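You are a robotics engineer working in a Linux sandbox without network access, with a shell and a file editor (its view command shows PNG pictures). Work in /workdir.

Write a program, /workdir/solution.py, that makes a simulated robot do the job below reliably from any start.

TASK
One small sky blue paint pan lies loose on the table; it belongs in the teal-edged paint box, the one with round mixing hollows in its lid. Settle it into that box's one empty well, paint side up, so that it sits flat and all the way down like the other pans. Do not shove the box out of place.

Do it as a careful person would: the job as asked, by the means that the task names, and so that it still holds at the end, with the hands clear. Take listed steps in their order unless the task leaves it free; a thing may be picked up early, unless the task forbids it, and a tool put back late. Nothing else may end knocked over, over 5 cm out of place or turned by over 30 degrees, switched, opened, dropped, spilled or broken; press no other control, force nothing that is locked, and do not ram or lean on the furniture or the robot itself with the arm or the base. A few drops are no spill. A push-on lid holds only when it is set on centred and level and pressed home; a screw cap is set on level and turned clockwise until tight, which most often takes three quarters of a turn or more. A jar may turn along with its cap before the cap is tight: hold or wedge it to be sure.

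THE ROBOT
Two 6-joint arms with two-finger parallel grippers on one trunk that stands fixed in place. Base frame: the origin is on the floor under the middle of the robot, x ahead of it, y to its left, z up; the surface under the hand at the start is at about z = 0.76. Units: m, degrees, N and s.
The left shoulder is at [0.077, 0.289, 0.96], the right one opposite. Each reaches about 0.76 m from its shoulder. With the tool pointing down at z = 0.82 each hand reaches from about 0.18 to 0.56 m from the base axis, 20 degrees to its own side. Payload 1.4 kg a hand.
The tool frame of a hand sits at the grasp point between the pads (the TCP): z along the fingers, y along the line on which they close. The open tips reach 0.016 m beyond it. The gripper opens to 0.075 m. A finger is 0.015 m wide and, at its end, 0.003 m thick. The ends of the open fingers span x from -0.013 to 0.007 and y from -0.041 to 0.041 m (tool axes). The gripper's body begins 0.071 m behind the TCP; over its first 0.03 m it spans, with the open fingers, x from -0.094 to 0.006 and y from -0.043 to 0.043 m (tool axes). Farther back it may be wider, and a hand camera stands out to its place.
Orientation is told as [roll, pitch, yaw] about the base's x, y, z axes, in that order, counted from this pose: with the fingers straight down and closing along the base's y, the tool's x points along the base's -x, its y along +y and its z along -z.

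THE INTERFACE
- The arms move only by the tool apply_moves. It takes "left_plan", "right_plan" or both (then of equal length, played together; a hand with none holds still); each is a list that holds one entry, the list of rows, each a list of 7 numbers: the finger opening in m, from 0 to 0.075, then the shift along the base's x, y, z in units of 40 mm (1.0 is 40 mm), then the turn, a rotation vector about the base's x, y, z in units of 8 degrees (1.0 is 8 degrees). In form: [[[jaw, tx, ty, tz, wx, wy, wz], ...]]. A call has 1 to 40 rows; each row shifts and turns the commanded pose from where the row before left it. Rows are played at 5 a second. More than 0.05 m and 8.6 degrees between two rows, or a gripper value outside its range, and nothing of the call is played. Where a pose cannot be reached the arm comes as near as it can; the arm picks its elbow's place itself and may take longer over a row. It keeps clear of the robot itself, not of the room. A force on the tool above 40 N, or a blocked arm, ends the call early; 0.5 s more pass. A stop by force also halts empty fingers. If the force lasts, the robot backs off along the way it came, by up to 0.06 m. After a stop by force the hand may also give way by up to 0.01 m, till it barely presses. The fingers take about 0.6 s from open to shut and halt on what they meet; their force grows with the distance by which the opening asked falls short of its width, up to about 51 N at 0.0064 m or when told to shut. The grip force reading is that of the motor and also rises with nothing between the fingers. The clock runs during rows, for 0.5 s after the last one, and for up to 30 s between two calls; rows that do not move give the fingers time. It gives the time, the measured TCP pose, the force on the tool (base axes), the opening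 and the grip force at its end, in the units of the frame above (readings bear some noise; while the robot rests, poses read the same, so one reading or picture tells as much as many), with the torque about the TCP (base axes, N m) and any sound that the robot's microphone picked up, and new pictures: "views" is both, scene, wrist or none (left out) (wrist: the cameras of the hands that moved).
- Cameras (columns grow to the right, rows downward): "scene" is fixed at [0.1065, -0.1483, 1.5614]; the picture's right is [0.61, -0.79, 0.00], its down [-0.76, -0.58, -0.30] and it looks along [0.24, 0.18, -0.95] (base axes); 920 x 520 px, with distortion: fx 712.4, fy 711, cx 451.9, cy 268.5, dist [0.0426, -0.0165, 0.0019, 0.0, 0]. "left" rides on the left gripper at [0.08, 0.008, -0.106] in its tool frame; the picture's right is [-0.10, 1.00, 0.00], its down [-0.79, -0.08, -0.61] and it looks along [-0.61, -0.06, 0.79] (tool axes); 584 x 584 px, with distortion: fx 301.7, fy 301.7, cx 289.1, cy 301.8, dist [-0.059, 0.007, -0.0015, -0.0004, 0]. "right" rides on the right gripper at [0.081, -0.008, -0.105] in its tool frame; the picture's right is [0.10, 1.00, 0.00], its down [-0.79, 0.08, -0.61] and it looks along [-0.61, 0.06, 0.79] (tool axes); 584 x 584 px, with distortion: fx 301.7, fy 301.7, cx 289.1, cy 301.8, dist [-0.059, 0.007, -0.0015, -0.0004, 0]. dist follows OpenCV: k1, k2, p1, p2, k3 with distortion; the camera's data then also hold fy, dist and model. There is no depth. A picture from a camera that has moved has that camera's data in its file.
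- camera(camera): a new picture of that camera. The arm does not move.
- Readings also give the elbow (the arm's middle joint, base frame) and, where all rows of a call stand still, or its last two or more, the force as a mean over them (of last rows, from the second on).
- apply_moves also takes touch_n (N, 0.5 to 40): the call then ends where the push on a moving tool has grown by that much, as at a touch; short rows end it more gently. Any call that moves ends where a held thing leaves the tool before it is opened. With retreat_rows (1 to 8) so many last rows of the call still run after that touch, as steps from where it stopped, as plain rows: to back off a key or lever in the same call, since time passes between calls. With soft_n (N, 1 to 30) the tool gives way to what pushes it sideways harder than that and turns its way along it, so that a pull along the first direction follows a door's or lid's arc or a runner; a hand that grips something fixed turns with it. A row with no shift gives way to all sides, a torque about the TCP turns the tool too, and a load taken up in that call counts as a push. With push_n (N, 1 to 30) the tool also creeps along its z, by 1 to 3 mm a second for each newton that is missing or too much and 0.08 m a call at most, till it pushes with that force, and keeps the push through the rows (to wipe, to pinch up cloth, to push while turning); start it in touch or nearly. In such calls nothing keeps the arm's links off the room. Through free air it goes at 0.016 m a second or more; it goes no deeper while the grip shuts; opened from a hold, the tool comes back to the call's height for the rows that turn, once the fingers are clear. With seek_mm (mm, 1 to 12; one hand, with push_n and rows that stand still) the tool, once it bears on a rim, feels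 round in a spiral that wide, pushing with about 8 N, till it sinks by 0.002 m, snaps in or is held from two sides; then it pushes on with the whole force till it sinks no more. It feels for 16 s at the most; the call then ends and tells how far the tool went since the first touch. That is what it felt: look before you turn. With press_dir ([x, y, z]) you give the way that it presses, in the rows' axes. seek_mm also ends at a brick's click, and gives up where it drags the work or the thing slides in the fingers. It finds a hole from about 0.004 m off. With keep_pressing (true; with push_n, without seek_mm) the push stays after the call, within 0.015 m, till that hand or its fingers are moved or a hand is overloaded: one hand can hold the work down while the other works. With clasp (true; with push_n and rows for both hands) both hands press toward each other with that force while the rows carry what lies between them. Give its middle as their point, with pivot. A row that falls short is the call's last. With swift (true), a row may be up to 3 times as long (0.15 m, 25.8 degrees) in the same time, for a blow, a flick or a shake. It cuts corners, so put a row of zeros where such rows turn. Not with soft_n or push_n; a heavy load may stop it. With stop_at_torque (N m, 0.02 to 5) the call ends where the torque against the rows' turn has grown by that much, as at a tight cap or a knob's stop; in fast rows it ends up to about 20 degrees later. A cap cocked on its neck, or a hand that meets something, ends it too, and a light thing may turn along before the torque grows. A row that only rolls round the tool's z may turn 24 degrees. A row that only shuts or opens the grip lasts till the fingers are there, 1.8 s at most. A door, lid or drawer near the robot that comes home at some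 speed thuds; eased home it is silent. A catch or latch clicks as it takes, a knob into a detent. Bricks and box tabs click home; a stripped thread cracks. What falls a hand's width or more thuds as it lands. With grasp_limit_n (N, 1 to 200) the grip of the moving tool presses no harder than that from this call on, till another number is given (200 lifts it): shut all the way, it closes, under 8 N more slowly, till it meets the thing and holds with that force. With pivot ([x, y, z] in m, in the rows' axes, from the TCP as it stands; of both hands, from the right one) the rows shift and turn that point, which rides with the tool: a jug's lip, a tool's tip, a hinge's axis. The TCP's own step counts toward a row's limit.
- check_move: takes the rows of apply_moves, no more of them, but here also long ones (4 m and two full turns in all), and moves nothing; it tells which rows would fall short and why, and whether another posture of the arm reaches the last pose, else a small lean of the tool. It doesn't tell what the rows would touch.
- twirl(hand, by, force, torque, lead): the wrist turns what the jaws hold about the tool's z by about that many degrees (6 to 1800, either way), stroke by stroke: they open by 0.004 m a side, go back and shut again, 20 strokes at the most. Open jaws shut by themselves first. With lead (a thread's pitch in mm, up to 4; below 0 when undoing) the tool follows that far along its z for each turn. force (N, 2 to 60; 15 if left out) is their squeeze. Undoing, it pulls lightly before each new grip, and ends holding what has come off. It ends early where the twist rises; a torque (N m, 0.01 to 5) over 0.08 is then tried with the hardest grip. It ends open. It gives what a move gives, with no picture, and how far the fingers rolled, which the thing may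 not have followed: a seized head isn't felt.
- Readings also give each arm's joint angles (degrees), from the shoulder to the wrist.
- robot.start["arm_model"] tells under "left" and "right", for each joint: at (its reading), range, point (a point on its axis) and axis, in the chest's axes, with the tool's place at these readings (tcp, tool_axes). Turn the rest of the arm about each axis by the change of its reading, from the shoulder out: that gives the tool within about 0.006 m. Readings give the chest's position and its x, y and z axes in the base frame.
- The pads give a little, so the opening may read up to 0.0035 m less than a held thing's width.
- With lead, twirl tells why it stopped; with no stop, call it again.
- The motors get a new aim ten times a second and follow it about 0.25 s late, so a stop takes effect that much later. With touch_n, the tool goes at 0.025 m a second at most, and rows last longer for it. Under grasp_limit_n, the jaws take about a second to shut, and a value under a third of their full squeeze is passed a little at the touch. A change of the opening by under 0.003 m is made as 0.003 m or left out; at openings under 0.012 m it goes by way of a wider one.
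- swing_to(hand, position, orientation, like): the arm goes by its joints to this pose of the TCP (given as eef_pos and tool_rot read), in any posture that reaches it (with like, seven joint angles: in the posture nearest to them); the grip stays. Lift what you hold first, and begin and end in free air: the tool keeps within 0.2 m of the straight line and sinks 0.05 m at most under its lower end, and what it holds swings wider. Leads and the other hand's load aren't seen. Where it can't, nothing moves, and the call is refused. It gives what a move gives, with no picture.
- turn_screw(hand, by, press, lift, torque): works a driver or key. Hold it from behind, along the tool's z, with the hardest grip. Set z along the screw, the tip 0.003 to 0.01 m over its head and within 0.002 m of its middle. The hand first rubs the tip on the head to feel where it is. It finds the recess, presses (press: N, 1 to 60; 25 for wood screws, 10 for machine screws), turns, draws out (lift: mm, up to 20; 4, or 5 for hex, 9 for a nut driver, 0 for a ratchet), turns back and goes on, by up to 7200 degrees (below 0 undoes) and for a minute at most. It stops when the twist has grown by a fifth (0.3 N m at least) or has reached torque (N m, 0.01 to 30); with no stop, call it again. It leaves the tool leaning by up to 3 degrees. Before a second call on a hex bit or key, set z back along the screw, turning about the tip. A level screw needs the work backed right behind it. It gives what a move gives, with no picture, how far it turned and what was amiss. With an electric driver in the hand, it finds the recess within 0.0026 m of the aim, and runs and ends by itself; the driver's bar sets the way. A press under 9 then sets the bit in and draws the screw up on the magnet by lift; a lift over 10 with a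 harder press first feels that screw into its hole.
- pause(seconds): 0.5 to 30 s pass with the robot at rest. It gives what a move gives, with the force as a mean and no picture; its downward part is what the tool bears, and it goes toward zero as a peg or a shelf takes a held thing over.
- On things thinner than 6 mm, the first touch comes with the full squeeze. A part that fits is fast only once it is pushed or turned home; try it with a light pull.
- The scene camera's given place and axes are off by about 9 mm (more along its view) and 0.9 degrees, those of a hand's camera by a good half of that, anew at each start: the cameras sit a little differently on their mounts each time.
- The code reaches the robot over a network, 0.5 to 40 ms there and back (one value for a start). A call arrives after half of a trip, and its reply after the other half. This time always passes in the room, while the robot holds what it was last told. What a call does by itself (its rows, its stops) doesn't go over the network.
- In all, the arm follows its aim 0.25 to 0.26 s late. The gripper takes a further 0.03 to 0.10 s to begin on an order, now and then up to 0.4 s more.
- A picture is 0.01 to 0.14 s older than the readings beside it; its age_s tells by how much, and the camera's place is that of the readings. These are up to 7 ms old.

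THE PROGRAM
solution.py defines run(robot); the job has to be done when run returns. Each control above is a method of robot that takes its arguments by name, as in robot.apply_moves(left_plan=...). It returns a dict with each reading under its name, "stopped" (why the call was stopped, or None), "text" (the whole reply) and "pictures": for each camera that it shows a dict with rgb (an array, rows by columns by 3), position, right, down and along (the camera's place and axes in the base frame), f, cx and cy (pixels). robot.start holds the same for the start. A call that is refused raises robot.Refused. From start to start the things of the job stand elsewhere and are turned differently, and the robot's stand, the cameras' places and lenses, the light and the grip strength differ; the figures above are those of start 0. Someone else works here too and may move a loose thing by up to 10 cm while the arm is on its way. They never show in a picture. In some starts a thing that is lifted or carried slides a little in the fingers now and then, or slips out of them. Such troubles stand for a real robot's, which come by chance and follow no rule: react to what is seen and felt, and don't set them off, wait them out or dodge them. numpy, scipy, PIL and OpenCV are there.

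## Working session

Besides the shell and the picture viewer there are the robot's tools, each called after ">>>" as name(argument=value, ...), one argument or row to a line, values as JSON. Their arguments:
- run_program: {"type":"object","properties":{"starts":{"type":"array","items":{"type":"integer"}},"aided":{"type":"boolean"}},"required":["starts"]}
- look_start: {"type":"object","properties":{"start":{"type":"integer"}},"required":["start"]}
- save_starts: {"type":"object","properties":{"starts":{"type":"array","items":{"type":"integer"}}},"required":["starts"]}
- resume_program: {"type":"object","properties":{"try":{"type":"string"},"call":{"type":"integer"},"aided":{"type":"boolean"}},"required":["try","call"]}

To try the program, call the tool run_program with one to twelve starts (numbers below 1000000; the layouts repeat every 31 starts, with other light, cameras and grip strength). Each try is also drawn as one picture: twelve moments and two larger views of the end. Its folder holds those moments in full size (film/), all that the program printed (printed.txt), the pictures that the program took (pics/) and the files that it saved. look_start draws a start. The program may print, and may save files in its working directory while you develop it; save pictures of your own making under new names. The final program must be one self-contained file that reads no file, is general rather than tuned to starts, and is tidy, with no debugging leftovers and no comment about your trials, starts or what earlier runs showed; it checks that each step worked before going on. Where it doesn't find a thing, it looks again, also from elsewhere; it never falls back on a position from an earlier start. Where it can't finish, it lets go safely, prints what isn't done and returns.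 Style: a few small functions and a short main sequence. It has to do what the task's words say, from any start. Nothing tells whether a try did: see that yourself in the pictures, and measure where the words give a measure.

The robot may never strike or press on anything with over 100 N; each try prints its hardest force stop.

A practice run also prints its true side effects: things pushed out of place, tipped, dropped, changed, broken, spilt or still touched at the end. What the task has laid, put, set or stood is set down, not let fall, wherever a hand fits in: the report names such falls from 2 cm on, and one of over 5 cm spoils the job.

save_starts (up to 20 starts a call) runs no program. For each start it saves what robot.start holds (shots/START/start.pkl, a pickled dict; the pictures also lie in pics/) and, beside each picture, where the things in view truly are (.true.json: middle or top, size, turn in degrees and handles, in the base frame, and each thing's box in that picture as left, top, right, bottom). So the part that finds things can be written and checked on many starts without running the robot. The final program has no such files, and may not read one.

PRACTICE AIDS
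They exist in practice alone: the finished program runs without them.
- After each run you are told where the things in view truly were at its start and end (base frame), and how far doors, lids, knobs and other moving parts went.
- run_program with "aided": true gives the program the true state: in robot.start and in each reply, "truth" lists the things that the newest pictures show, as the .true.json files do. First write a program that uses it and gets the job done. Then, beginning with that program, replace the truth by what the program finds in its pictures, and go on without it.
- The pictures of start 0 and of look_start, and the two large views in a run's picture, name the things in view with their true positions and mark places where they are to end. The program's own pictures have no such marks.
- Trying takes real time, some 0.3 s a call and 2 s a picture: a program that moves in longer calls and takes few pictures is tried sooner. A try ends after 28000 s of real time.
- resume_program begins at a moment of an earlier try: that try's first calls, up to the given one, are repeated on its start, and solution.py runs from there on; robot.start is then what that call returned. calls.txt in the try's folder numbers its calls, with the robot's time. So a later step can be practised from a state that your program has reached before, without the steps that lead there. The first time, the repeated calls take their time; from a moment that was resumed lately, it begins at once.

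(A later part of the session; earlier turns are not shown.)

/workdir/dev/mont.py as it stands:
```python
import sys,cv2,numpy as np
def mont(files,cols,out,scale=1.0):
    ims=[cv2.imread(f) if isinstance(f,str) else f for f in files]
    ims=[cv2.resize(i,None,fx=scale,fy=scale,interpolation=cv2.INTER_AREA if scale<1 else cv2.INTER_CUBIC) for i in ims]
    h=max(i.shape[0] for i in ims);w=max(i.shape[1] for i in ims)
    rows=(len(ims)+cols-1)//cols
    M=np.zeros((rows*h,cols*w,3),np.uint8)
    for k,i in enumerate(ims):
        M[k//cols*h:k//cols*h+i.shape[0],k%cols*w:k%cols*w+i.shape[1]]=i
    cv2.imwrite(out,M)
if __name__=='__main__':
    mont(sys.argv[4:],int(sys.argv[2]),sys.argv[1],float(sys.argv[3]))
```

View /tmp/a.png

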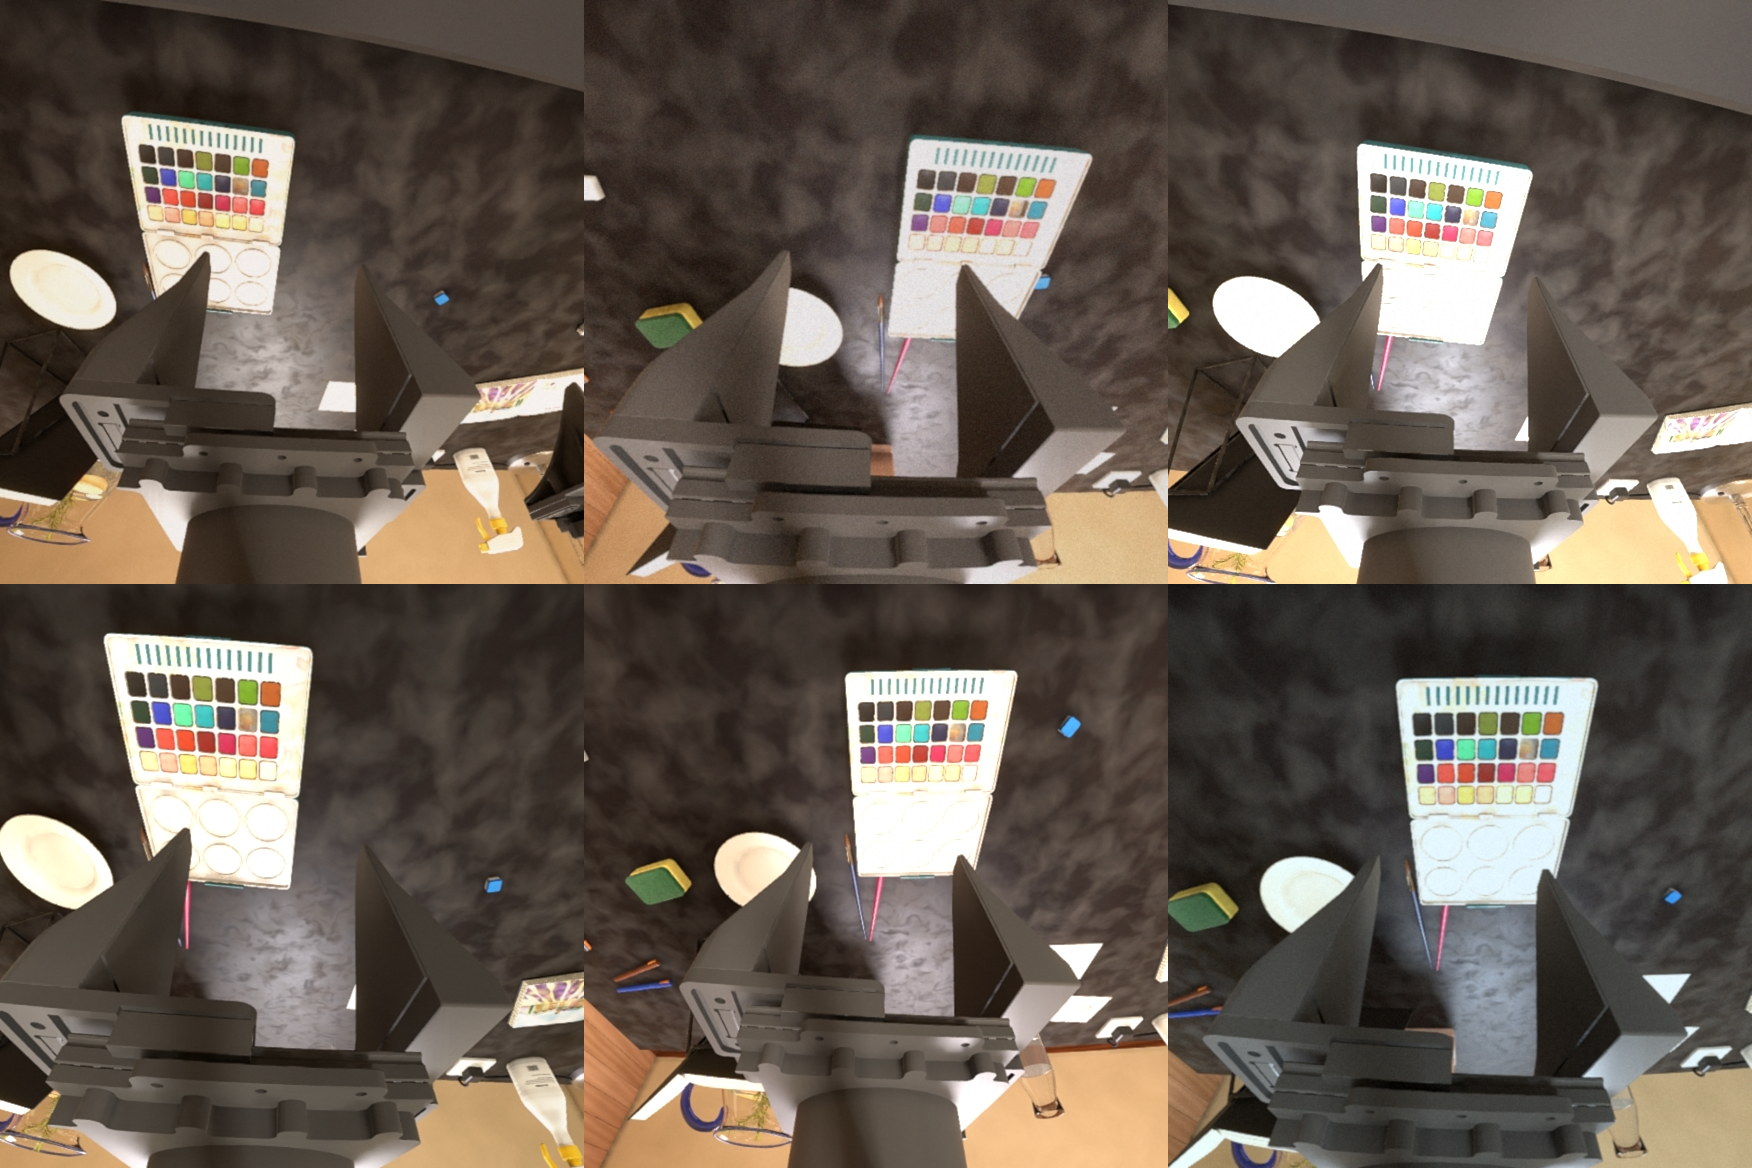

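View /tmp/b.png

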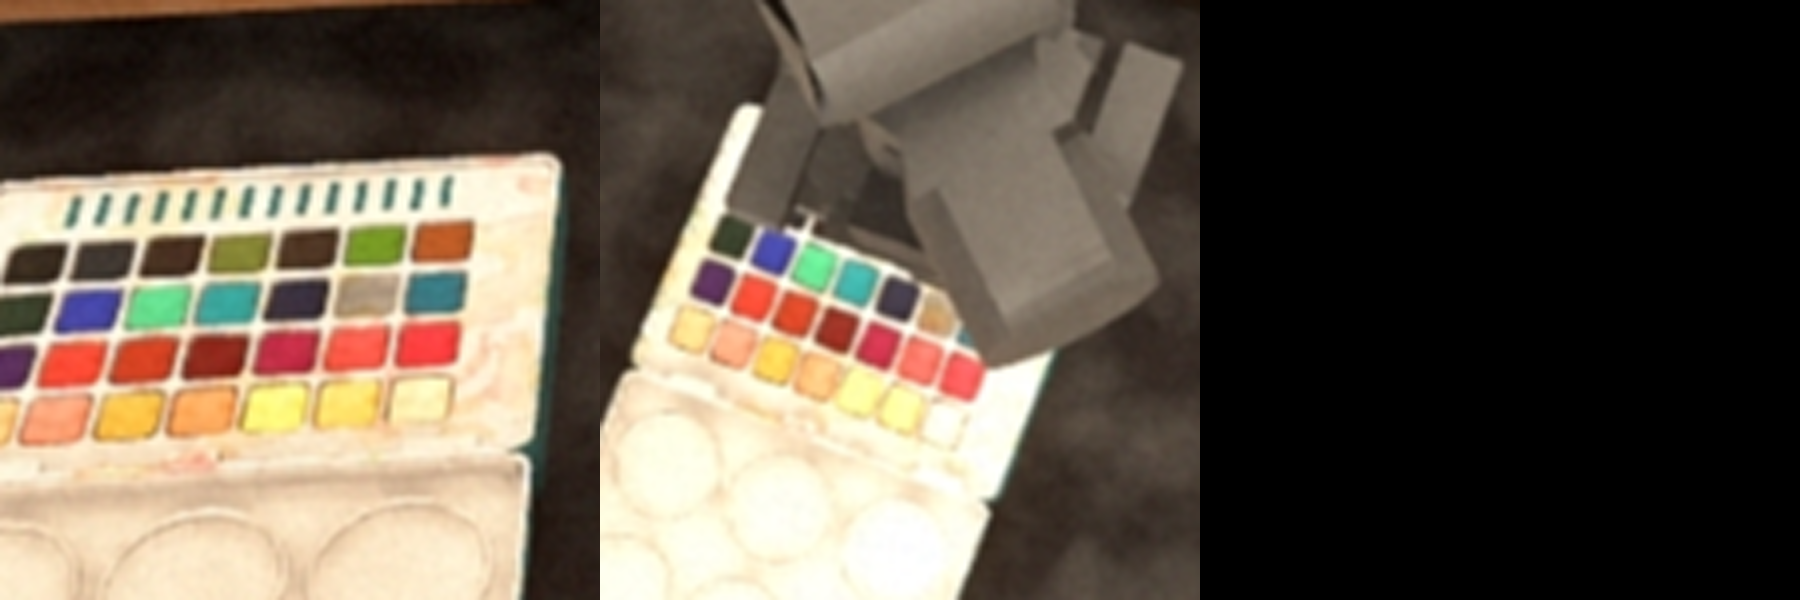

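>>> save_starts(
  starts=[20,21,22,23,24,25,26,27,28,29,30,31,32,33,34,35,36,37,38,39],
)

```text
shots/20: start.pkl, pics/000_scene.true.json, pics/000_right.true.json, pics/000_left.true.json
shots/21: start.pkl, pics/000_scene.true.json, pics/000_right.true.json, pics/000_left.true.json
shots/22: start.pkl, pics/000_scene.true.json, pics/000_right.true.json, pics/000_left.true.json
shots/23: start.pkl, pics/000_scene.true.json, pics/000_right.true.json, pics/000_left.true.json
shots/24: start.pkl, pics/000_scene.true.json, pics/000_right.true.json, pics/000_left.true.json
shots/25: start.pkl, pics/000_scene.true.json, pics/000_right.true.json, pics/000_left.true.json
shots/26: start.pkl, pics/000_scene.true.json, pics/000_right.true.json, pics/000_left.true.json
shots/27: start.pkl, pics/000_scene.true.json, pics/000_right.true.json, pics/000_left.true.json
shots/28: start.pkl, pics/000_scene.true.json, pics/000_right.true.json, pics/000_left.true.json
shots/29: start.pkl, pics/000_scene.true.json, pics/000_right.true.json, pics/000_left.true.json
shots/30: start.pkl, pics/000_scene.true.json, pics/000_right.true.json, pics/000_left.true.json
shots/31: start.pkl, pics/000_scene.true.json, pics/000_right.true.json, pics/000_left.true.json
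shots/32: start.pkl, pics/000_scene.true.json, pics/000_right.true.json, pics/000_left.true.json
shots/33: start.pkl, pics/000_scene.true.json, pics/000_right.true.json, pics/000_left.true.json
shots/34: start.pkl, pics/000_scene.true.json, pics/000_right.true.json, pics/000_left.true.json
shots/35: start.pkl, pics/000_scene.true.json, pics/000_right.true.json, pics/000_left.true.json
shots/36: start.pkl, pics/000_scene.true.json, pics/000_right.true.json, pics/000_left.true.json
shots/37: start.pkl, pics/000_scene.true.json, pics/000_right.true.json, pics/000_left.true.json
shots/38: start.pkl, pics/000_scene.true.json, pics/000_right.true.json, pics/000_left.true.json
shots/39: start.pkl, pics/000_scene.true.json, pics/000_right.true.json, pics/000_left.true.json
```

```bash
cd /workdir; cat > dev/summ2.py <<'E'
import json,sys,glob,os,pickle
import numpy as np
from scipy.spatial.transform import Rotation as Rot
np.set_printoptions(precision=4,suppress=True,linewidth=200)
R0=np.diag([-1.,1,-1])
rel={}
for s in sorted(int(x) for x in os.listdir('shots')):
    T={}
    for c in ['scene','left','right']:
        for t in json.load(open(f'shots/{s}/pics/000_{c}.true.json'))['things']:
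            T[t['name']]=t
    st=pickle.load(open(f'shots/{s}/start.pkl','rb'))
    w=T['sky blue well of the used paint box'];p=T['used sky blue paint pan']
    for n,t in T.items():
        if 'centre' in t and 'sky' not in n: rel.setdefault(n,[]).append(np.r_[np.array(t['centre'])-w['top'],t['size']])
    o=f"{s:2d} pan {p['centre'][:2]} {p['yaw']} {p['tilt']} well {w['top']} {w['yaw']}"
    for h in ['right']:
        R=Rot.from_euler('xyz',st[h+'_tool_rot'],degrees=True).as_matrix()@R0
        c=st['pictures'][h]
        o+=f" {R.T@(c['position']-st[h+'_eef_pos'])} {R.T@c['along']} f {c['f']} {st['pictures']['left']['f']} {c['rgb'].shape[:2]}"
    c=st['pictures']['scene']
    o+=f" sc {c['position'].round(2)} {c['f']}"
    print(o)
for n,v in sorted(rel.items(),key=lambda kv:tuple(np.mean(kv[1],0).round(2))): print(n,np.mean(v,0),len(v))
E
python3 dev/summ2.py
```

```text
 0 pan [0.366, -0.015] -172.0 0 well [0.346, -0.099, 0.771] -90.0 [ 0.0804 -0.0087 -0.1043] [-0.6097  0.0594  0.7905] f 301.7 301.7 (584, 584) sc [ 0.11 -0.15  1.56] 712.4
 1 pan [0.422, 0.191] -37.0 0 well [0.296, -0.099, 0.771] -90.0 [ 0.0795 -0.0092 -0.1054] [-0.6075  0.062   0.7919] f 301.7 301.7 (584, 584) sc [0.88 0.04 1.29] 712.4
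 2 pan [0.436, -0.034] 9.0 0 well [0.346, -0.099, 0.771] -90.0 [ 0.0783 -0.0084 -0.1056] [-0.6083  0.0605  0.7913] f 301.7 301.7 (584, 584) sc [ 0.2  -0.13  1.61] 712.4
 3 pan [0.432, 0.098] 92.0 0 well [0.296, -0.049, 0.771] -90.0 [ 0.0806 -0.0075 -0.1058] [-0.6088  0.0595  0.7911] f 301.7 301.7 (584, 584) sc [0.44 0.34 1.69] 712.4
 4 pan [0.434, -0.035] -3.0 0 well [0.296, -0.149, 0.771] -90.0 [ 0.0792 -0.0085 -0.1059] [-0.6102  0.0596  0.79  ] f 301.7 301.7 (584, 584) sc [0.07 0.09 1.58] 712.4
 5 pan [0.449, 0.148] 106.0 0 well [0.296, -0.149, 0.771] -90.0 [ 0.0797 -0.0066 -0.1056] [-0.6097  0.0591  0.7905] f 301.7 301.7 (584, 584) sc [0.23 0.43 1.71] 712.4
 6 pan [0.292, -0.024] 60.0 0 well [0.296, -0.149, 0.771] -90.0 [ 0.0787 -0.0071 -0.1058] [-0.6097  0.0608  0.7902] f 301.7 301.7 (584, 584) sc [0.07 0.15 1.89] 712.4
 7 pan [0.329, 0.124] 8.0 0 well [0.296, -0.149, 0.771] -90.0 [ 0.0804 -0.0073 -0.1056] [-0.6089  0.0607  0.7908] f 301.7 301.7 (584, 584) sc [ 0.17 -0.19  1.62] 712.4
 8 pan [0.418, -0.008] 164.0 0 well [0.296, -0.099, 0.771] -90.0 [ 0.0804 -0.0085 -0.1058] [-0.6089  0.057   0.7912] f 301.7 301.7 (584, 584) sc [ 0.18 -0.15  1.62] 712.4
 9 pan [0.476, 0.165] -29.0 0 well [0.296, -0.049, 0.771] -90.0 [ 0.0796 -0.0089 -0.1057] [-0.609   0.0586  0.7909] f 301.7 301.7 (584, 584) sc [0.08 0.09 1.63] 712.4
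10 pan [0.308, 0.062] 11.0 0 well [0.296, -0.049, 0.771] -90.0 [ 0.0802 -0.0086 -0.1058] [-0.6089  0.0591  0.7912] f 301.7 301.7 (584, 584) sc [ 0.39 -0.2   1.55] 712.4
11 pan [0.339, 0.156] 177.0 0 well [0.296, -0.049, 0.771] -90.0 [ 0.079  -0.0084 -0.1055] [-0.6088  0.0587  0.7911] f 301.7 301.7 (584, 584) sc [0.1  0.15 1.6 ] 712.4
12 pan [0.264, -0.065] -31.0 0 well [0.296, -0.149, 0.771] -90.0 [ 0.0787 -0.0089 -0.1058] [-0.6096  0.0605  0.7903] f 301.7 301.7 (584, 584) sc [ 0.23 -0.28  1.57] 712.4
13 pan [0.335, 0.198] -93.0 0 well [0.296, -0.099, 0.771] -90.0 [ 0.081  -0.0084 -0.1034] [-0.6083  0.0619  0.7912] f 301.7 301.7 (584, 584) sc [0.07 0.08 1.63] 712.4
14 pan [0.503, -0.014] 78.0 0 well [0.346, -0.149, 0.771] -90.0 [ 0.0798 -0.0072 -0.1048] [-0.6092  0.0601  0.7907] f 301.7 301.7 (584, 584) sc [ 0.35 -0.23  1.63] 712.4
15 pan [0.254, -0.034] 148.0 0 well [0.296, -0.149, 0.771] -90.0 [ 0.0807 -0.0081 -0.1059] [-0.6095  0.0577  0.7906] f 301.7 301.7 (584, 584) sc [ 0.05 -0.17  1.58] 712.4
16 pan [0.408, 0.198] 61.0 0 well [0.346, -0.049, 0.771] -90.0 [ 0.078  -0.008  -0.1048] [-0.6079  0.0596  0.7919] f 301.7 301.7 (584, 584) sc [0.47 0.13 1.96] 712.4
17 pan [0.352, 0.033] 169.0 0 well [0.296, -0.099, 0.771] -90.0 [ 0.0797 -0.0088 -0.106 ] [-0.6096  0.0608  0.7904] f 301.7 301.7 (584, 584) sc [0.09 0.08 1.58] 712.4
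18 pan [0.476, 0.145] -38.0 0 well [0.296, -0.049, 0.771] -90.0 [ 0.0799 -0.0071 -0.1051] [-0.6089  0.0593  0.7911] f 301.7 301.7 (584, 584) sc [ 0.17 -0.    1.65] 530.9
19 pan [0.244, 0.153] -109.0 0 well [0.296, -0.049, 0.771] -90.0 [ 0.0801 -0.007  -0.1061] [-0.6104  0.0586  0.7898] f 301.7 301.7 (584, 584) sc [0.04 0.24 1.58] 712.4
20 pan [0.35, -0.022] -157.0 0 well [0.296, -0.099, 0.771] -90.0 [ 0.0797 -0.007  -0.106 ] [-0.6087  0.0583  0.7912] f 301.7 301.7 (584, 584) sc [ 0.1  -0.2   1.59] 712.4
21 pan [0.403, -0.011] -32.0 0 well [0.296, -0.099, 0.771] -90.0 [ 0.0796 -0.007  -0.1059] [-0.6086  0.0595  0.7912] f 301.7 301.7 (584, 584) sc [0.18 0.   1.7 ] 562.4
22 pan [0.334, 0.033] 94.0 0 well [0.296, -0.099, 0.771] -90.0 [ 0.0799 -0.0084 -0.106 ] [-0.6091  0.059   0.7909] f 301.7 301.7 (584, 584) sc [ 0.1  -0.21  1.57] 712.4
23 pan [0.473, 0.064] -49.0 0 well [0.296, -0.099, 0.771] -90.0 [ 0.0782 -0.0082 -0.1056] [-0.6088  0.0604  0.791 ] f 301.7 301.7 (584, 584) sc [0.11 0.07 2.04] 712.4
24 pan [0.231, 0.191] 102.0 0 well [0.296, -0.049, 0.771] -90.0 [ 0.0787 -0.0084 -0.1059] [-0.6083  0.0586  0.7916] f 301.7 301.7 (584, 584) sc [0.16 0.18 1.62] 650.4
25 pan [0.479, 0.116] -10.0 0 well [0.296, -0.099, 0.771] -90.0 [ 0.0809 -0.0075 -0.1056] [-0.61    0.0594  0.7902] f 301.7 301.7 (584, 584) sc [0.22 0.09 1.73] 652.4
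26 pan [0.321, 0.212] -10.0 0 well [0.296, -0.049, 0.771] -90.0 [ 0.0803 -0.0086 -0.1057] [-0.6104  0.0589  0.7899] f 301.7 301.7 (584, 584) sc [ 0.03 -0.11  1.59] 611.8
27 pan [0.346, 0.126] 76.0 0 well [0.296, -0.099, 0.771] -90.0 [ 0.0802 -0.0088 -0.1055] [-0.6091  0.0605  0.7908] f 301.7 301.7 (584, 584) sc [ 0.15 -0.17  1.59] 712.4
28 pan [0.281, 0.085] -28.0 0 well [0.296, -0.099, 0.771] -90.0 [ 0.0797 -0.0094 -0.1056] [-0.6097  0.0593  0.7905] f 301.7 301.7 (584, 584) sc [ 0.07 -0.21  1.57] 712.4
29 pan [0.411, 0.15] -136.0 0 well [0.296, -0.099, 0.771] -90.0 [ 0.0799 -0.009  -0.1053] [-0.6098  0.0592  0.7903] f 301.7 301.7 (584, 584) sc [ 0.07 -0.04  1.62] 603.9
30 pan [0.393, 0.194] 180.0 0 well [0.296, -0.149, 0.771] -90.0 [ 0.0786 -0.0078 -0.1058] [-0.6098  0.059   0.7903] f 301.7 301.7 (584, 584) sc [0.07 0.   1.65] 712.4
31 pan [0.366, -0.015] -172.0 0 well [0.346, -0.099, 0.771] -90.0 [ 0.0799 -0.0083 -0.1061] [-0.61    0.0584  0.7902] f 301.7 301.7 (584, 584) sc [ 0.29 -0.13  1.58] 712.4
32 pan [0.422, 0.191] -38.0 0 well [0.296, -0.099, 0.771] -90.0 [ 0.0783 -0.0083 -0.1059] [-0.6079  0.0602  0.7918] f 301.7 301.7 (584, 584) sc [0.08 0.06 1.64] 712.4
33 pan [0.436, -0.034] 9.0 0 well [0.346, -0.099, 0.771] -90.0 [ 0.079  -0.0089 -0.1056] [-0.6095  0.0596  0.7905] f 301.7 301.7 (584, 584) sc [ 0.22 -0.14  1.6 ] 712.4
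34 pan [0.432, 0.098] 92.0 0 well [0.296, -0.049, 0.771] -90.0 [ 0.0799 -0.0069 -0.1058] [-0.6093  0.0604  0.7906] f 301.7 301.7 (584, 584) sc [ 0.24 -0.04  1.64] 712.4Traceback (most recent call last):
  File "/workdir/dev/summ2.py", line 15, in <module>
    if 'centre' in t and 'sky' not in n: rel.setdefault(n,[]).append(np.r_[np.array(t['centre'])-w['top'],t['size']])
                                                                                                          ~^^^^^^^^
KeyError: 'size'
```

```bash
cd /workdir; sed -i "s/if 'centre' in t and 'sky' not in n/if 'centre' in t and 'size' in t and 'sky' not in n/; s/^    print(o)/    pass/" dev/summ2.py; python3 dev/summ2.py; python3 - <<'E'
import pickle,json
for s in [0,1,2,3,35]:
    st=pickle.load(open(f'/workdir/shots/{s}/start.pkl','rb'))
    for c in ['right','left','scene']:
        p=st['pictures'][c];print(s,c,p['f'],p['fy'],p['cx'],p['cy'],p['dist'],p['model'],p['rgb'].shape)
for c in ['right','left','scene']:
  for t in json.load(open(f'/workdir/shots/35/pics/000_{c}.true.json'))['things']:
    if 'size' not in t: print(t)
E
cat > solution.py <<'E'
import pickle, numpy as np
from scipy.spatial.transform import Rotation as Rot
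LOG=[]
def run(robot):
    h='right'
    st=robot.start
    print([a for a in dir(robot) if not a.startswith('_')])
    cmd=np.array(st[h+'_eef_pos'],float)
    def go(d,jaw=0.075,w=(0,0,0),views='wrist',hold=2,**kw):
        nonlocal cmd
        d=np.array(d,float);w=np.array(w,float)
        n=int(max(1,np.ceil(np.linalg.norm(d)/0.025),np.ceil(np.linalg.norm(w)/6)))
        rows=[[jaw,*(d/n/0.04),*(w/n/8)]]*n+[[jaw,0,0,0,0,0,0]]*hold
        a={h+'_plan':[[list(map(float,r)) for r in rows]]}
        if views: a['views']=views
        r=robot.apply_moves(**a,**kw)
        cmd=cmd+d
        print(len(LOG),'cmd',cmd.round(4),'err',((np.array(r[h+'_eef_pos'])-cmd)*1000).round(1),r[h+'_tool_rot'],r[h+'_ft_force'],r[h+'_grip_width'],r['stopped'],r['time'])
        LOG.append(r)
        return r
    r=go(np.array([0.346,-0.099,0.90])-cmd,views='both')
    print(r['text']); print(r.keys())
    go([0,0,-0.04])
    go([0,0,-0.03])
    go([0,0,0],jaw=0.03)
    go([0,0,0],jaw=0.015)
    go([0,0,0],jaw=0.0)
    for ax in range(3):
        for sg in [1,-1]:
            for k in range(6):
                d=np.zeros(3);d[ax]=0.001*sg
                go(d,jaw=0.0,views='wrist' if k%3==2 else None,hold=1)
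    go([0.11,-0.03,0],jaw=0.0)
    go([0,0,0],jaw=0.015)
    go([0,0,0],jaw=0.045)
    go([0,0,0],jaw=0.075,views='both')
    go(np.array([0.366,-0.015,0.83])-cmd,jaw=0.04)
    go([0,0,-0.02],jaw=0.03,views='both')
    pickle.dump(LOG,open('log.pkl','wb'))
E
```

```text
used black paint pan [-0.021 -0.093  0.004  0.015  0.017  0.008] 18
used slate paint pan [-0.021 -0.074  0.004  0.015  0.017  0.008] 25
used sepia paint pan [-0.021 -0.056  0.004  0.015  0.017  0.008] 26
used olive paint pan [-0.021 -0.037  0.004  0.015  0.017  0.008] 22
used umber paint pan [-0.021  -0.0186  0.004   0.015   0.017   0.008 ] 19
used sap green paint pan [-0.021  0.     0.004  0.015  0.017  0.008] 16
used sienna paint pan [-0.021  0.019  0.004  0.015  0.017  0.008] 14
used deep green paint pan [ 0.    -0.093  0.004  0.015  0.017  0.008] 21
used cobalt paint pan [ 0.    -0.074  0.004  0.015  0.017  0.008] 26
used mint green paint pan [ 0.    -0.056  0.004  0.015  0.017  0.008] 30
used turquoise paint pan [ 0.    -0.037  0.004  0.015  0.017  0.008] 35
used paint box [ 0.004 -0.031  0.     0.162  0.12   0.022] 8
used indigo paint pan [ 0.     -0.0186  0.004   0.015   0.017   0.008 ] 19
used teal paint pan [0.    0.019 0.004 0.015 0.017 0.008] 15
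spiral sketchbook [ 0.0105  0.669  -0.001   0.24    0.305   0.019 ] 2
used violet paint pan [ 0.02  -0.093  0.004  0.015  0.017  0.008] 21
used scarlet paint pan [ 0.02  -0.074  0.004  0.015  0.017  0.008] 24
used brick red paint pan [ 0.02  -0.056  0.004  0.015  0.017  0.008] 28
used crimson paint pan [ 0.02  -0.037  0.004  0.015  0.017  0.008] 30
used magenta paint pan [ 0.02   -0.0186  0.004   0.015   0.017   0.008 ] 19
used vermilion paint pan [0.02  0.    0.004 0.015 0.017 0.008] 15
used rose red paint pan [0.02  0.019 0.004 0.015 0.017 0.008] 13
used apricot paint pan [ 0.041 -0.093  0.004  0.015  0.017  0.008] 20
used coral paint pan [ 0.041 -0.074  0.004  0.015  0.017  0.008] 22
used ochre paint pan [ 0.041 -0.056  0.004  0.015  0.017  0.008] 23
used orange paint pan [ 0.041 -0.037  0.004  0.015  0.017  0.008] 16
used lemon yellow paint pan [ 0.041  -0.0187  0.004   0.015   0.017   0.008 ] 11
used deep yellow paint pan [0.041 0.    0.004 0.015 0.017 0.008] 10
used sand paint pan [0.041 0.019 0.004 0.015 0.017 0.008] 10
0 right 301.7 301.7 289.1 301.8 [-0.059   0.007  -0.0015 -0.0004  0.    ] radial (584, 584, 3)
0 left 301.7 301.7 289.1 301.8 [-0.059   0.007  -0.0015 -0.0004  0.    ] radial (584, 584, 3)
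0 scene 712.4 711.0 451.9 268.5 [ 0.0426 -0.0165  0.0019  0.      0.    ] radial (520, 920, 3)
1 right 301.7 301.7 289.1 301.8 [-0.059   0.007  -0.0015 -0.0004  0.    ] radial (584, 584, 3)
1 left 301.7 301.7 289.1 301.8 [-0.059   0.007  -0.0015 -0.0004  0.    ] radial (584, 584, 3)
1 scene 712.4 711.0 451.9 268.5 [ 0.0426 -0.0165  0.0019  0.      0.    ] radial (520, 920, 3)
2 right 301.7 301.7 289.1 301.8 [-0.059   0.007  -0.0015 -0.0004  0.    ] radial (584, 584, 3)
2 left 301.7 301.7 289.1 301.8 [-0.059   0.007  -0.0015 -0.0004  0.    ] radial (584, 584, 3)
2 scene 712.4 711.0 451.9 268.5 [ 0.0426 -0.0165  0.0019  0.      0.    ] radial (520, 920, 3)
3 right 301.7 301.7 289.1 301.8 [-0.059   0.007  -0.0015 -0.0004  0.    ] radial (584, 584, 3)
3 left 301.7 301.7 289.1 301.8 [-0.059   0.007  -0.0015 -0.0004  0.    ] radial (584, 584, 3)
3 scene 712.4 711.0 451.9 268.5 [ 0.0426 -0.0165  0.0019  0.      0.    ] radial (520, 920, 3)
35 right 301.7 301.7 289.1 301.8 [-0.059   0.007  -0.0015 -0.0004  0.    ] radial (584, 584, 3)
35 left 301.7 301.7 289.1 301.8 [-0.059   0.007  -0.0015 -0.0004  0.    ] radial (584, 584, 3)
35 scene 712.4 711.0 451.9 268.5 [ 0.0426 -0.0165  0.0019  0.      0.    ] radial (520, 920, 3)
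{'name': 'top sketchbook page', 'centre': [0.307, 0.525, 0.773], 'handles': [[0.429, 0.639, 0.772]], 'moves': 'turns', 'axis': [1.0, 0.0, 0.0], 'pivot': [0.307, 0.409, 0.77], 'now': -0.0, 'shut_open': [0.0, 178.0]}
{'name': 'top sketchbook page', 'centre': [0.307, 0.525, 0.773], 'handles': [[0.429, 0.639, 0.772]], 'moves': 'turns', 'axis': [1.0, 0.0, 0.0], 'pivot': [0.307, 0.409, 0.77], 'now': -0.0, 'shut_open': [0.0, 178.0], 'box': [283, -15, 604, 317]}
{'name': 'top sketchbook page', 'centre': [0.307, 0.525, 0.773], 'handles': [[0.429, 0.639, 0.772]], 'moves': 'turns', 'axis': [1.0, 0.0, 0.0], 'pivot': [0.307, 0.409, 0.77], 'now': -0.0, 'shut_open': [0.0, 178.0], 'box': [853, 412, 941, 544]}
```

>>> run_program(
  starts=[0],
  aided=true,
)

```text
start 0: the program ran to its end; ended at 51 s after 48 calls; force stops 0; side effects: none; picture: runs/003_start0/film.png
truly, at the start (base frame, m): used sky blue paint pan middle [0.366, -0.015, 0.764], turned -172.0 degrees; sky blue well of the used paint box top [0.346, -0.099, 0.771], turned -90.0 degrees; used sepia paint pan middle [0.325, -0.155, 0.775], turned -90.0 degrees; used slate paint pan middle [0.325, -0.173, 0.775], turned -90.0 degrees; used olive paint pan middle [0.325, -0.136, 0.775], turned -90.0 degrees; used black paint pan middle [0.325, -0.192, 0.775], turned -90.0 degrees; used mint green paint pan middle [0.346, -0.155, 0.775], turned -90.0 degrees; used cobalt paint pan middle [0.346, -0.173, 0.775], turned -90.0 degrees; used umber paint pan middle [0.325, -0.118, 0.775], turned -90.0 degrees; used turquoise paint pan middle [0.346, -0.136, 0.775], turned -90.0 degrees; used deep green paint pan middle [0.346, -0.192, 0.775], turned -90.0 degrees; used indigo paint pan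 middle [0.346, -0.118, 0.775], turned -90.0 degrees; used brick red paint pan middle [0.366, -0.155, 0.775], turned -90.0 degrees; used scarlet paint pan middle [0.366, -0.173, 0.775], turned -90.0 degrees; used sap green paint pan middle [0.325, -0.099, 0.775], turned -90.0 degrees; used crimson paint pan middle [0.366, -0.136, 0.775], turned -90.0 degrees
truly, at the end (base frame, m): used sky blue paint pan middle [0.441, 0.004, 0.764], turned -179.0 degrees; sky blue well of the used paint box top [0.346, -0.099, 0.771], turned -90.0 degrees; used rose red paint pan middle [0.366, -0.08, 0.775], turned -90.0 degrees; used sand paint pan middle [0.387, -0.08, 0.775], turned -90.0 degrees; used teal paint pan middle [0.346, -0.08, 0.775], turned -90.0 degrees; used vermilion paint pan middle [0.366, -0.099, 0.775], turned -90.0 degrees; used deep yellow paint pan middle [0.387, -0.099, 0.775], turned -90.0 degrees; used sienna paint pan middle [0.325, -0.08, 0.775], turned -90.0 degrees; used sap green paint pan middle [0.325, -0.099, 0.775], turned -90.0 degrees; used magenta paint pan middle [0.366, -0.118, 0.775], turned -90.0 degrees; used lemon yellow paint pan middle [0.387, -0.118, 0.775], turned -90.0 degrees; used indigo paint pan middle [0.346, -0.118, 0.775], turned -90.0 degrees; used umber paint pan middle [0.325, -0.118, 0.775], turned -90.0 degrees; used paint box middle [0.35, -0.13, 0.771], turned -90.0 degrees; used crimson paint pan middle [0.366, -0.136, 0.775], turned -90.0 degrees; used orange paint pan middle [0.387, -0.136, 0.775], turned -90.0 degrees
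truly, parts that move: used paint box lid turns from 0 (shut) to 185 (open) degrees: 183.9 at the start, 183.9 to 183.9 on the way, 183.9 at the end
.346 -0.093  0.83 ] err [-0.9 -2.1  0.5] [0.5, -1.6, -0.6] [-2.2, -2.2, 0.4] 0.0 None 25.5
24 cmd [ 0.346 -0.094  0.83 ] err [-0.8 -1.   0.5] [0.5, -1.6, -0.6] [-0.2, -0.6, -0.8] 0.0 None 26.4
25 cmd [ 0.346 -0.095  0.83 ] err [-0.6 -0.3  0.5] [0.5, -1.6, -0.6] [-0.8, -1.4, -0.3] 0.0 None 27.3
26 cmd [ 0.346 -0.096  0.83 ] err [-0.1  0.3  0.3] [0.5, -1.6, -0.7] [-0.2, 0.1, -0.5] 0.0 None 28.2
27 cmd [ 0.346 -0.097  0.83 ] err [0.2 1.  0.2] [0.5, -1.6, -0.7] [0.6, 0.0, -0.8] 0.0 None 29.1
28 cmd [ 0.346 -0.098  0.83 ] err [0.  1.8 0.6] [0.5, -1.6, -0.8] [1.8, 0.2, -0.7] 0.0 None 30.1
29 cmd [ 0.346 -0.099  0.83 ] err [-1.1  1.5 -0.6] [0.3, -1.4, -0.7] [1.0, 0.9, -0.7] 0.0 None 31.0
30 cmd [ 0.346 -0.099  0.831] err [-1.   1.2 -1.4] [0.3, -1.4, -0.7] [1.8, 1.0, -0.6] 0.0 None 31.9
31 cmd [ 0.346 -0.099  0.832] err [-1.   1.2 -2.4] [0.3, -1.4, -0.7] [1.7, 1.9, -0.7] 0.0 None 32.8
32 cmd [ 0.346 -0.099  0.833] err [-1.1  1.  -3.3] [0.3, -1.4, -0.7] [1.0, 2.0, -0.8] 0.0 None 33.7
33 cmd [ 0.346 -0.099  0.834] err [-2.2  0.2 -3.7] [0.1, -1.1, -0.7] [0.1, 0.4, -1.6] 0.0 None 34.6
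34 cmd [ 0.346 -0.099  0.835] err [-2.2  0.1 -4.6] [0.1, -1.1, -0.7] [0.1, 1.0, -2.1] 0.0 None 35.6
35 cmd [ 0.346 -0.099  0.836] err [-2.7  0.  -5.3] [0.1, -1.0, -0.7] [1.1, 1.1, -0.6] 0.0 None 36.5
36 cmd [ 0.346 -0.099  0.835] err [-2.6 -0.1 -4.3] [0.1, -1.0, -0.7] [1.7, 2.0, -0.7] 0.0 None 37.4
37 cmd [ 0.346 -0.099  0.834] err [-2.5 -0.1 -3.3] [0.1, -1.0, -0.7] [2.6, 1.6, -1.7] 0.0 None 38.3
38 cmd [ 0.346 -0.099  0.833] err [-2.3  0.  -2.4] [0.1, -1.1, -0.7] [1.5, 1.3, -1.2] 0.0 None 39.2
39 cmd [ 0.346 -0.099  0.832] err [-1.7  0.5 -1.6] [0.2, -1.2, -0.7] [1.5, 1.2, -0.4] 0.0 None 40.1
40 cmd [ 0.346 -0.099  0.831] err [-1.7  0.5 -0.6] [0.2, -1.2, -0.7] [1.4, 1.5, 1.1] 0.0 None 41.1
41 cmd [ 0.346 -0.099  0.83 ] err [-0.5  0.9 -0.1] [0.4, -1.5, -0.7] [0.3, 3.3, 0.0] 0.0 None 42.0
42 cmd [ 0.456 -0.129  0.83 ] err [-0.4  1.1  3.8] [0.4, -2.4, -0.7] [-6.8, -2.1, 0.8] 0.0 None 43.9
43 cmd [ 0.456 -0.129  0.83 ] err [-0.3  1.1  3.9] [0.4, -2.4, -0.8] [-5.3, -0.7, 0.5] 0.0149 None 45.2
44 cmd [ 0.456 -0.129  0.83 ] err [-0.1  1.1  3.8] [0.4, -2.4, -0.8] [-4.1, -1.2, 0.3] 0.045 None 46.5
45 cmd [ 0.456 -0.129  0.83 ] err [-0.6  0.9  3.9] [0.4, -2.3, -0.8] [-4.5, -1.8, 0.2] 0.0751 None 47.9
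46 cmd [ 0.366 -0.015  0.83 ] err [-2.1 -2.5 -6.3] [0.1, -0.8, -0.6] [4.4, 3.6, -1.0] 0.04 None 50.0
47 cmd [ 0.366 -0.015  0.81 ] err [2.5 1.2 5.8] [1.1, -2.3, -0.6] [0.4, 0.5, 1.3] 0.0301 None 51.1
```

```bash
cd /workdir; ls runs/003_start0 runs/003_start0/pics | head -90 | tr '\n' ' '; head -c 5500 runs/003_start0/printed.txt; head -5 runs/003_start0/calls.txt
```

```text
runs/003_start0: calls.txt film film.png log.pkl pics printed.txt solution.py  runs/003_start0/pics: 000_left.json 000_left.png 000_right.json 000_right.png 000_scene.json 000_scene.png 001_right.json 001_right.png 001_scene.json 001_scene.png 002_right.json 002_right.png 003_right.json 003_right.png 004_right.json 004_right.png 005_right.json 005_right.png 007_right.json 007_right.png 010_right.json 010_right.png 014_right.json 014_right.png 017_right.json 017_right.png 021_right.json 021_right.png 024_right.json 024_right.png 028_right.json 028_right.png 031_right.json 031_right.png 035_right.json 035_right.png 038_right.json 038_right.png 042_right.json 042_right.png 045_right.json 045_right.png 049_right.json 049_right.png 050_right.json 050_right.png 051_right.json 051_right.png 052_right.json 052_right.png 054_right.json 054_right.png 054_scene.json 054_scene.png 055_right.json 055_right.png 056_right.json 056_right.png 056_scene.json 056_scene.png ['Refused', 'start']
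0 cmd [ 0.346 -0.099  0.9  ] err [ 1.6 -1.5  5.3] [0.9, -2.3, -0.7] [0.2, -0.3, 1.7] 0.0751 None 2.1
time: 2.1
left_eef_pos: [0.3215, 0.095, 0.9633]
left_tool_rot: [-0.2, -0.6, -0.2]
left_ft_force: [-0.4, -0.4, -0.7]
left_mean force: [-0.11, -0.24, 0.18]
left_torque: [-0.02, 0.01, 0.0]
left_grip_width: 0.0751
left_grip_force: 0.0
left_joint angles: [34.0, 20.7, 0.0, 83.8, 75.0, 90.2, 33.8]
left_elbow: [0.1539, 0.2371, 1.207]
right_eef_pos: [0.3476, -0.1005, 0.9053]
right_tool_rot: [0.9, -2.3, -0.7]
right_ft_force: [0.2, -0.3, 1.7]
right_mean force: [-0.2, -0.73, 1.95]
right_torque: [0.01, 0.02, 0.01]
right_grip_width: 0.0751
right_grip_force: 0.0
right_joint angles: [31.2, 24.5, 0.0, 91.4, 61.7, 90.5, 31.8]
right_elbow: [0.1708, -0.233, 1.2001]
right joints allow a turn about the tool's z of: [80.0, -160.0]
chest position: [-0.0, -0.0, 0.9599]
chest axes: [[1.0, 0.0, 0.0], [0.0, 1.0, 0.0], [0.0, 0.0, 1.0]]
dict_keys(['stopped', 'text', 'time', 'left_eef_pos', 'left_tool_rot', 'left_ft_force', 'left_mean force', 'left_torque', 'left_grip_width', 'left_grip_force', 'left_joint angles', 'left_elbow', 'right_eef_pos', 'right_tool_rot', 'right_ft_force', 'right_mean force', 'right_torque', 'right_grip_width', 'right_grip_force', 'right_joint angles', 'right_elbow', "right joints allow a turn about the tool's z of", 'chest position', 'chest axes', 'truth', 'pictures'])
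1 cmd [ 0.346 -0.099  0.86 ] err [ 2.  -0.3  5.6] [0.9, -2.3, -0.7] [-2.5, -2.4, 1.5] 0.0751 None 3.5
2 cmd [ 0.346 -0.099  0.83 ] err [2.7 0.6 5.9] [0.9, -2.4, -0.7] [0.7, -0.4, 2.4] 0.0751 None 4.8
3 cmd [ 0.346 -0.099  0.83 ] err [2.5 0.8 4.4] [0.9, -2.3, -0.7] [1.0, 0.0, 2.1] 0.0302 None 6.3
4 cmd [ 0.346 -0.099  0.83 ] err [2.9 1.1 4.2] [1.0, -2.4, -0.7] [0.9, 0.1, 1.5] 0.0151 None 7.7
5 cmd [ 0.346 -0.099  0.83 ] err [2.  0.4 3.7] [0.8, -2.1, -0.7] [-2.4, -1.0, 0.4] 0.0 None 9.0
6 cmd [ 0.347 -0.099  0.83 ] err [1.2 0.1 3.7] [0.8, -2.1, -0.7] [-1.8, -1.2, 0.7] 0.0 None 9.9
7 cmd [ 0.348 -0.099  0.83 ] err [-0.4 -0.5  1.9] [0.6, -1.8, -0.7] [-4.0, -2.7, 1.0] 0.0 None 10.8
8 cmd [ 0.349 -0.099  0.83 ] err [-1.3 -0.4  2. ] [0.6, -1.9, -0.7] [-2.9, -2.6, 0.9] 0.0 None 11.7
9 cmd [ 0.35  -0.099  0.83 ] err [-1.2 -0.2  1.5] [0.6, -1.9, -0.8] [-3.9, -2.8, 0.0] 0.0 None 12.7
10 cmd [ 0.351 -0.099  0.83 ] err [-0.6  0.5  2.5] [0.7, -1.9, -0.8] [-4.6, -3.0, 0.1] 0.0 None 13.6
11 cmd [ 0.352 -0.099  0.83 ] err [-1.   0.5  2.7] [0.7, -2.0, -0.8] [-3.7, -1.8, 0.1] 0.0 None 14.5
12 cmd [ 0.351 -0.099  0.83 ] err [-0.1  0.9  2.7] [0.7, -2.0, -0.8] [-3.2, -2.2, 0.8] 0.0 None 15.4
13 cmd [ 0.35  -0.099  0.83 ] err [0.9 1.  2.8] [0.7, -2.0, -0.8] [-1.3, -1.3, 0.4] 0.0 None 16.3
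14 cmd [ 0.349 -0.099  0.83 ] err [2.1 1.2 2.6] [0.7, -2.1, -0.8] [-0.3, 1.5, 1.3] 0.0 None 17.2
15 cmd [ 0.348 -0.099  0.83 ] err [1.9 0.9 1.4] [0.7, -1.9, -0.7] [1.9, 0.0, 0.9] 0.0 None 18.2
16 cmd [ 0.347 -0.099  0.83 ] err [2.7 1.1 1.4] [0.6, -1.9, -0.7] [1.6, -0.4, 1.0] 0.0 None 19.1
17 cmd [ 0.346 -0.099  0.83 ] err [ 0.9 -0.2 -0.3] [0.4, -1.5, -0.7] [3.2, 0.6, 0.0] 0.0 None 20.0
18 cmd [ 0.346 -0.098  0.83 ] err [ 0.6 -1.2 -0.4] [0.4, -1.5, -0.6] [0.7, -1.0, -0.1] 0.0 None 20.9
19 cmd [ 0.346 -0.097  0.83 ] err [ 0.  -1.2 -0.4] [0.4, -1.4, -0.6] [-1.7, -2.1, 0.1] 0.0 None 21.8
20 cmd [ 0.346 -0.096  0.83 ] err [-0.1 -1.7 -0.3] [0.4, -1.5, -0.6] [-0.4, -1.0, -0.7] 0.0 None 22.7
21 cmd [ 0.346 -0.095  0.83 ] err [-0.7 -2.2 -0.2] [0.4, -1.5, -0.6] [-1.4, -2.0, -0.2] 0.0 None 23.6
22 cmd [ 0.346 -0.094  0.83 ] err [-1.  -2.3 -0.1] [0.4, -1.5, -0.6] [-1.5, -1.7, -1.2] 0.0 None 24.6
23 cmd [ 0.346 -0.093  0.83 ] err [-0.9 -2.1  0.5] [0.5, -1.6, -0.6] [-2.2, -2.2, 0.4] 0.0 None 25.5
24 cmd [ 0.346 -0.094  0.83 ] err [-0.8 -1.   0.5] [0.5, -1.6, -0.6] [-0.2, -0.6, -0.8] 0.0 None 26.4
25 cmd [ 0.346 -0.095  0.83 ] err [-0.6 -0.3  0.5] [0.5, -1.6, -0.6] [-0.8, -1.4, -0.3] 0.0 None 27.3
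26 cmd [ 0.346 -0.096  0.83 ] err [-0.1  0.3  0.3] [0.5, -1.6, -0.7] [-0.2, 0.1, -0.5] 0.0 None 28.2
27 cmd [ 0.346 -0.097  0.83 ] err [0.2 1.  0.2] [0.5, -1.6, -0.7] [0.6, 0.0, -0.8] 0.0 None 29.1
28 cmd [ 0.346 -0.098  0.83 ] err [0.  1.8 0.6] [0.5, -1.6, -0.8] [1.8, 0.2, -0.7] 0.0 None 30.1
29 cmd [ 0.346 -0.099  0.83 ] err [-1.1  1.5 -0.6] [0.3, -1.4, -0.7] [1.0, 0.9, -0.7] 0.0 None 31.0
30 cmd [ 0.346 -0.099  0.831] err [-1.   1.2 -1.4] [0.3, -1.4, -0.7] [1.8, 1.0, -0.6] 0.0 None 31.9
31 cmd [ 0.346 -0.099  0.832] err [-1.   1.2 -2.4] [0.3, -1.4, -0.7] [1.7, 1.9, -0.7] 0.0 None 32.8
32 cmd [ 0.346 -0.099  0.833] err [-1.1  1.  -3.3] [0.3, -1.4, -0.7] [1.0, 2.0, -0.8] 0.0 None 33.7
33 cmd [ 0.346 -0.099  0.834] err [-2.2  0.2 -3.7] [0.1, -1.1, -0.7] [0.1, 0.4, -1.6] 0.0 None 34.6
34 cmd [ 0.346 -0.099  0.835] err [-2.2  0.1 -4.6] [0.1, -1.1, -0.7] [0.1, 1.0, -2.1] 0.0 None 35.6
35 cmd [ 0.346 -0.099  0.836] err [-2.7  0.  -5.3] [0.1, -1.0, -0.7] [1.1, 1.1, -0.6] 0.0 None 36.5
36 cmd [ 0.346 -0.099  0.835] err [-2.6 -0.1 -4.3] [0.1, -1.0, -0.7] [1.7, 2.0, -0.7] 0.0 None 37.4
37 cmd [ 0.346 -0.099  0.834] err [-2.5 -0.1 -3.3] [0.1, -1.0, -0.7] [2.6, 1.6, -1.7] 0.0 None 38.3
38 cmd [ 0.346 -0.099  0.833] err [-2.3  0.  -2.4] [0.1, -1.1, -0.7] [1.5, 1.3, -1.2] 0.0 None 39.2
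39 cmd [ 0.346 -0.099  0.832] err [-1.7  0.5 -1.6] [0.2, -1.2, -0.7] [1.5, 1.2, -0.4] 0.0 None 40.1
40 cmd [ 0.346 -0.099  0.831] err [-1.7  0.5 -0.6] [0.2, -1.2, -0.7] [1.4, 1.5, 1.1] 0.0 None 41.1
41 cmd [ 0.346 -0.099  0.83 ] err [-0.5  0.9 -0.1] [0.4, -1.5, -0.7] [0.3, 3.3, 0.0] 0.0 None 42.0
42 cmd [ 0.1 2.1 s apply_moves
2 3.5 s apply_moves
3 4.8 s apply_moves
4 6.3 s apply_moves
5 7.7 s apply_moves
```

View /workdir/runs/003_start0/film.png

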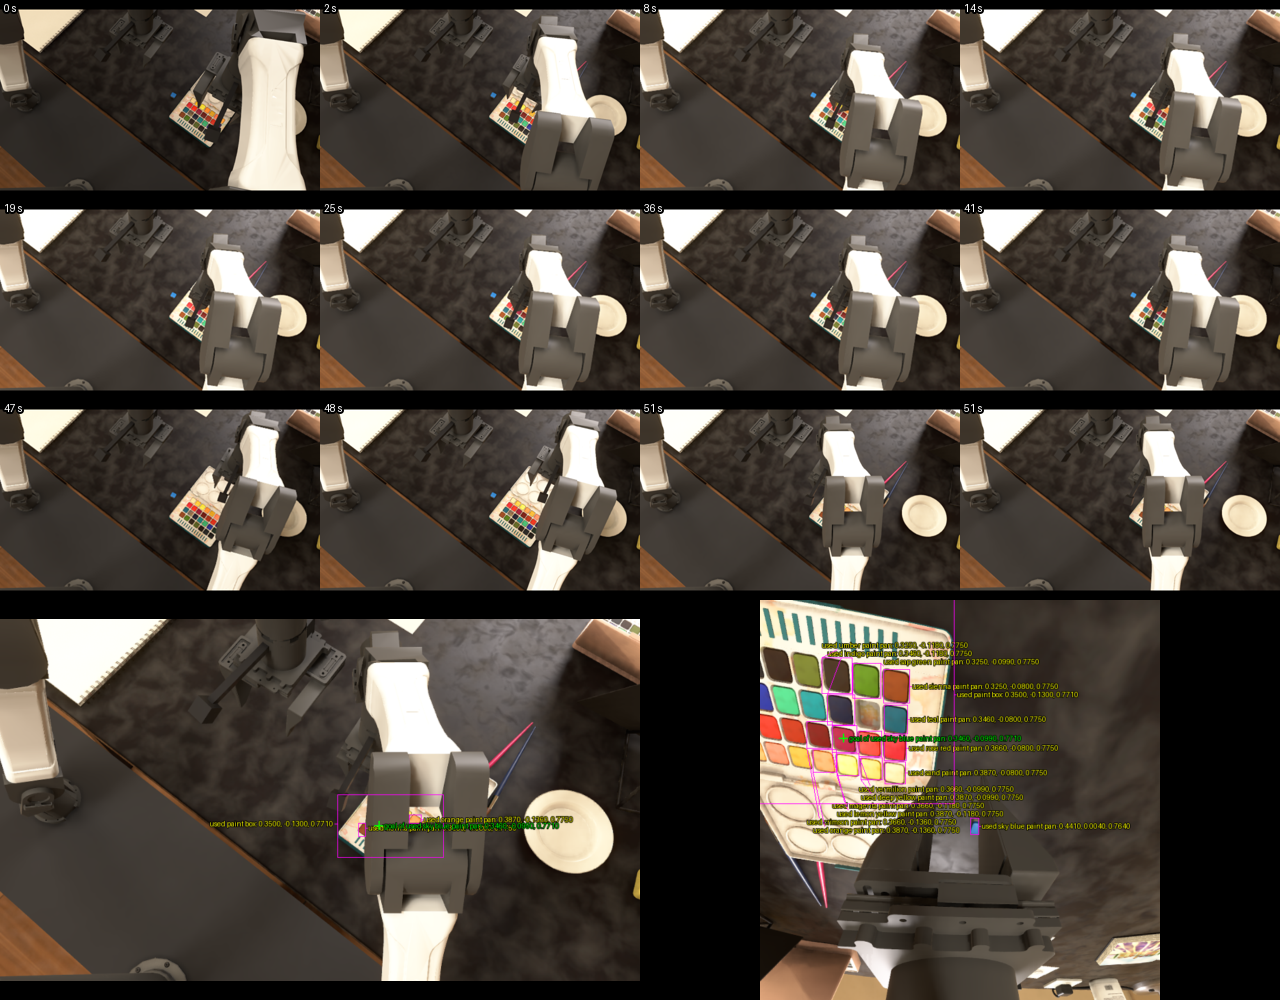

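```bash
cd /workdir; python3 - <<'E'
import sys,cv2
sys.path.insert(0,'dev')
from mont import mont
d='runs/003_start0/pics/'
ims=[cv2.imread(d+f'{k:03d}_right.png')[110:410,150:450] for k in [3,5,7,49,50,52]]
mont(ims,3,'/tmp/a.png',2)
E
```

```text
(no output)
```

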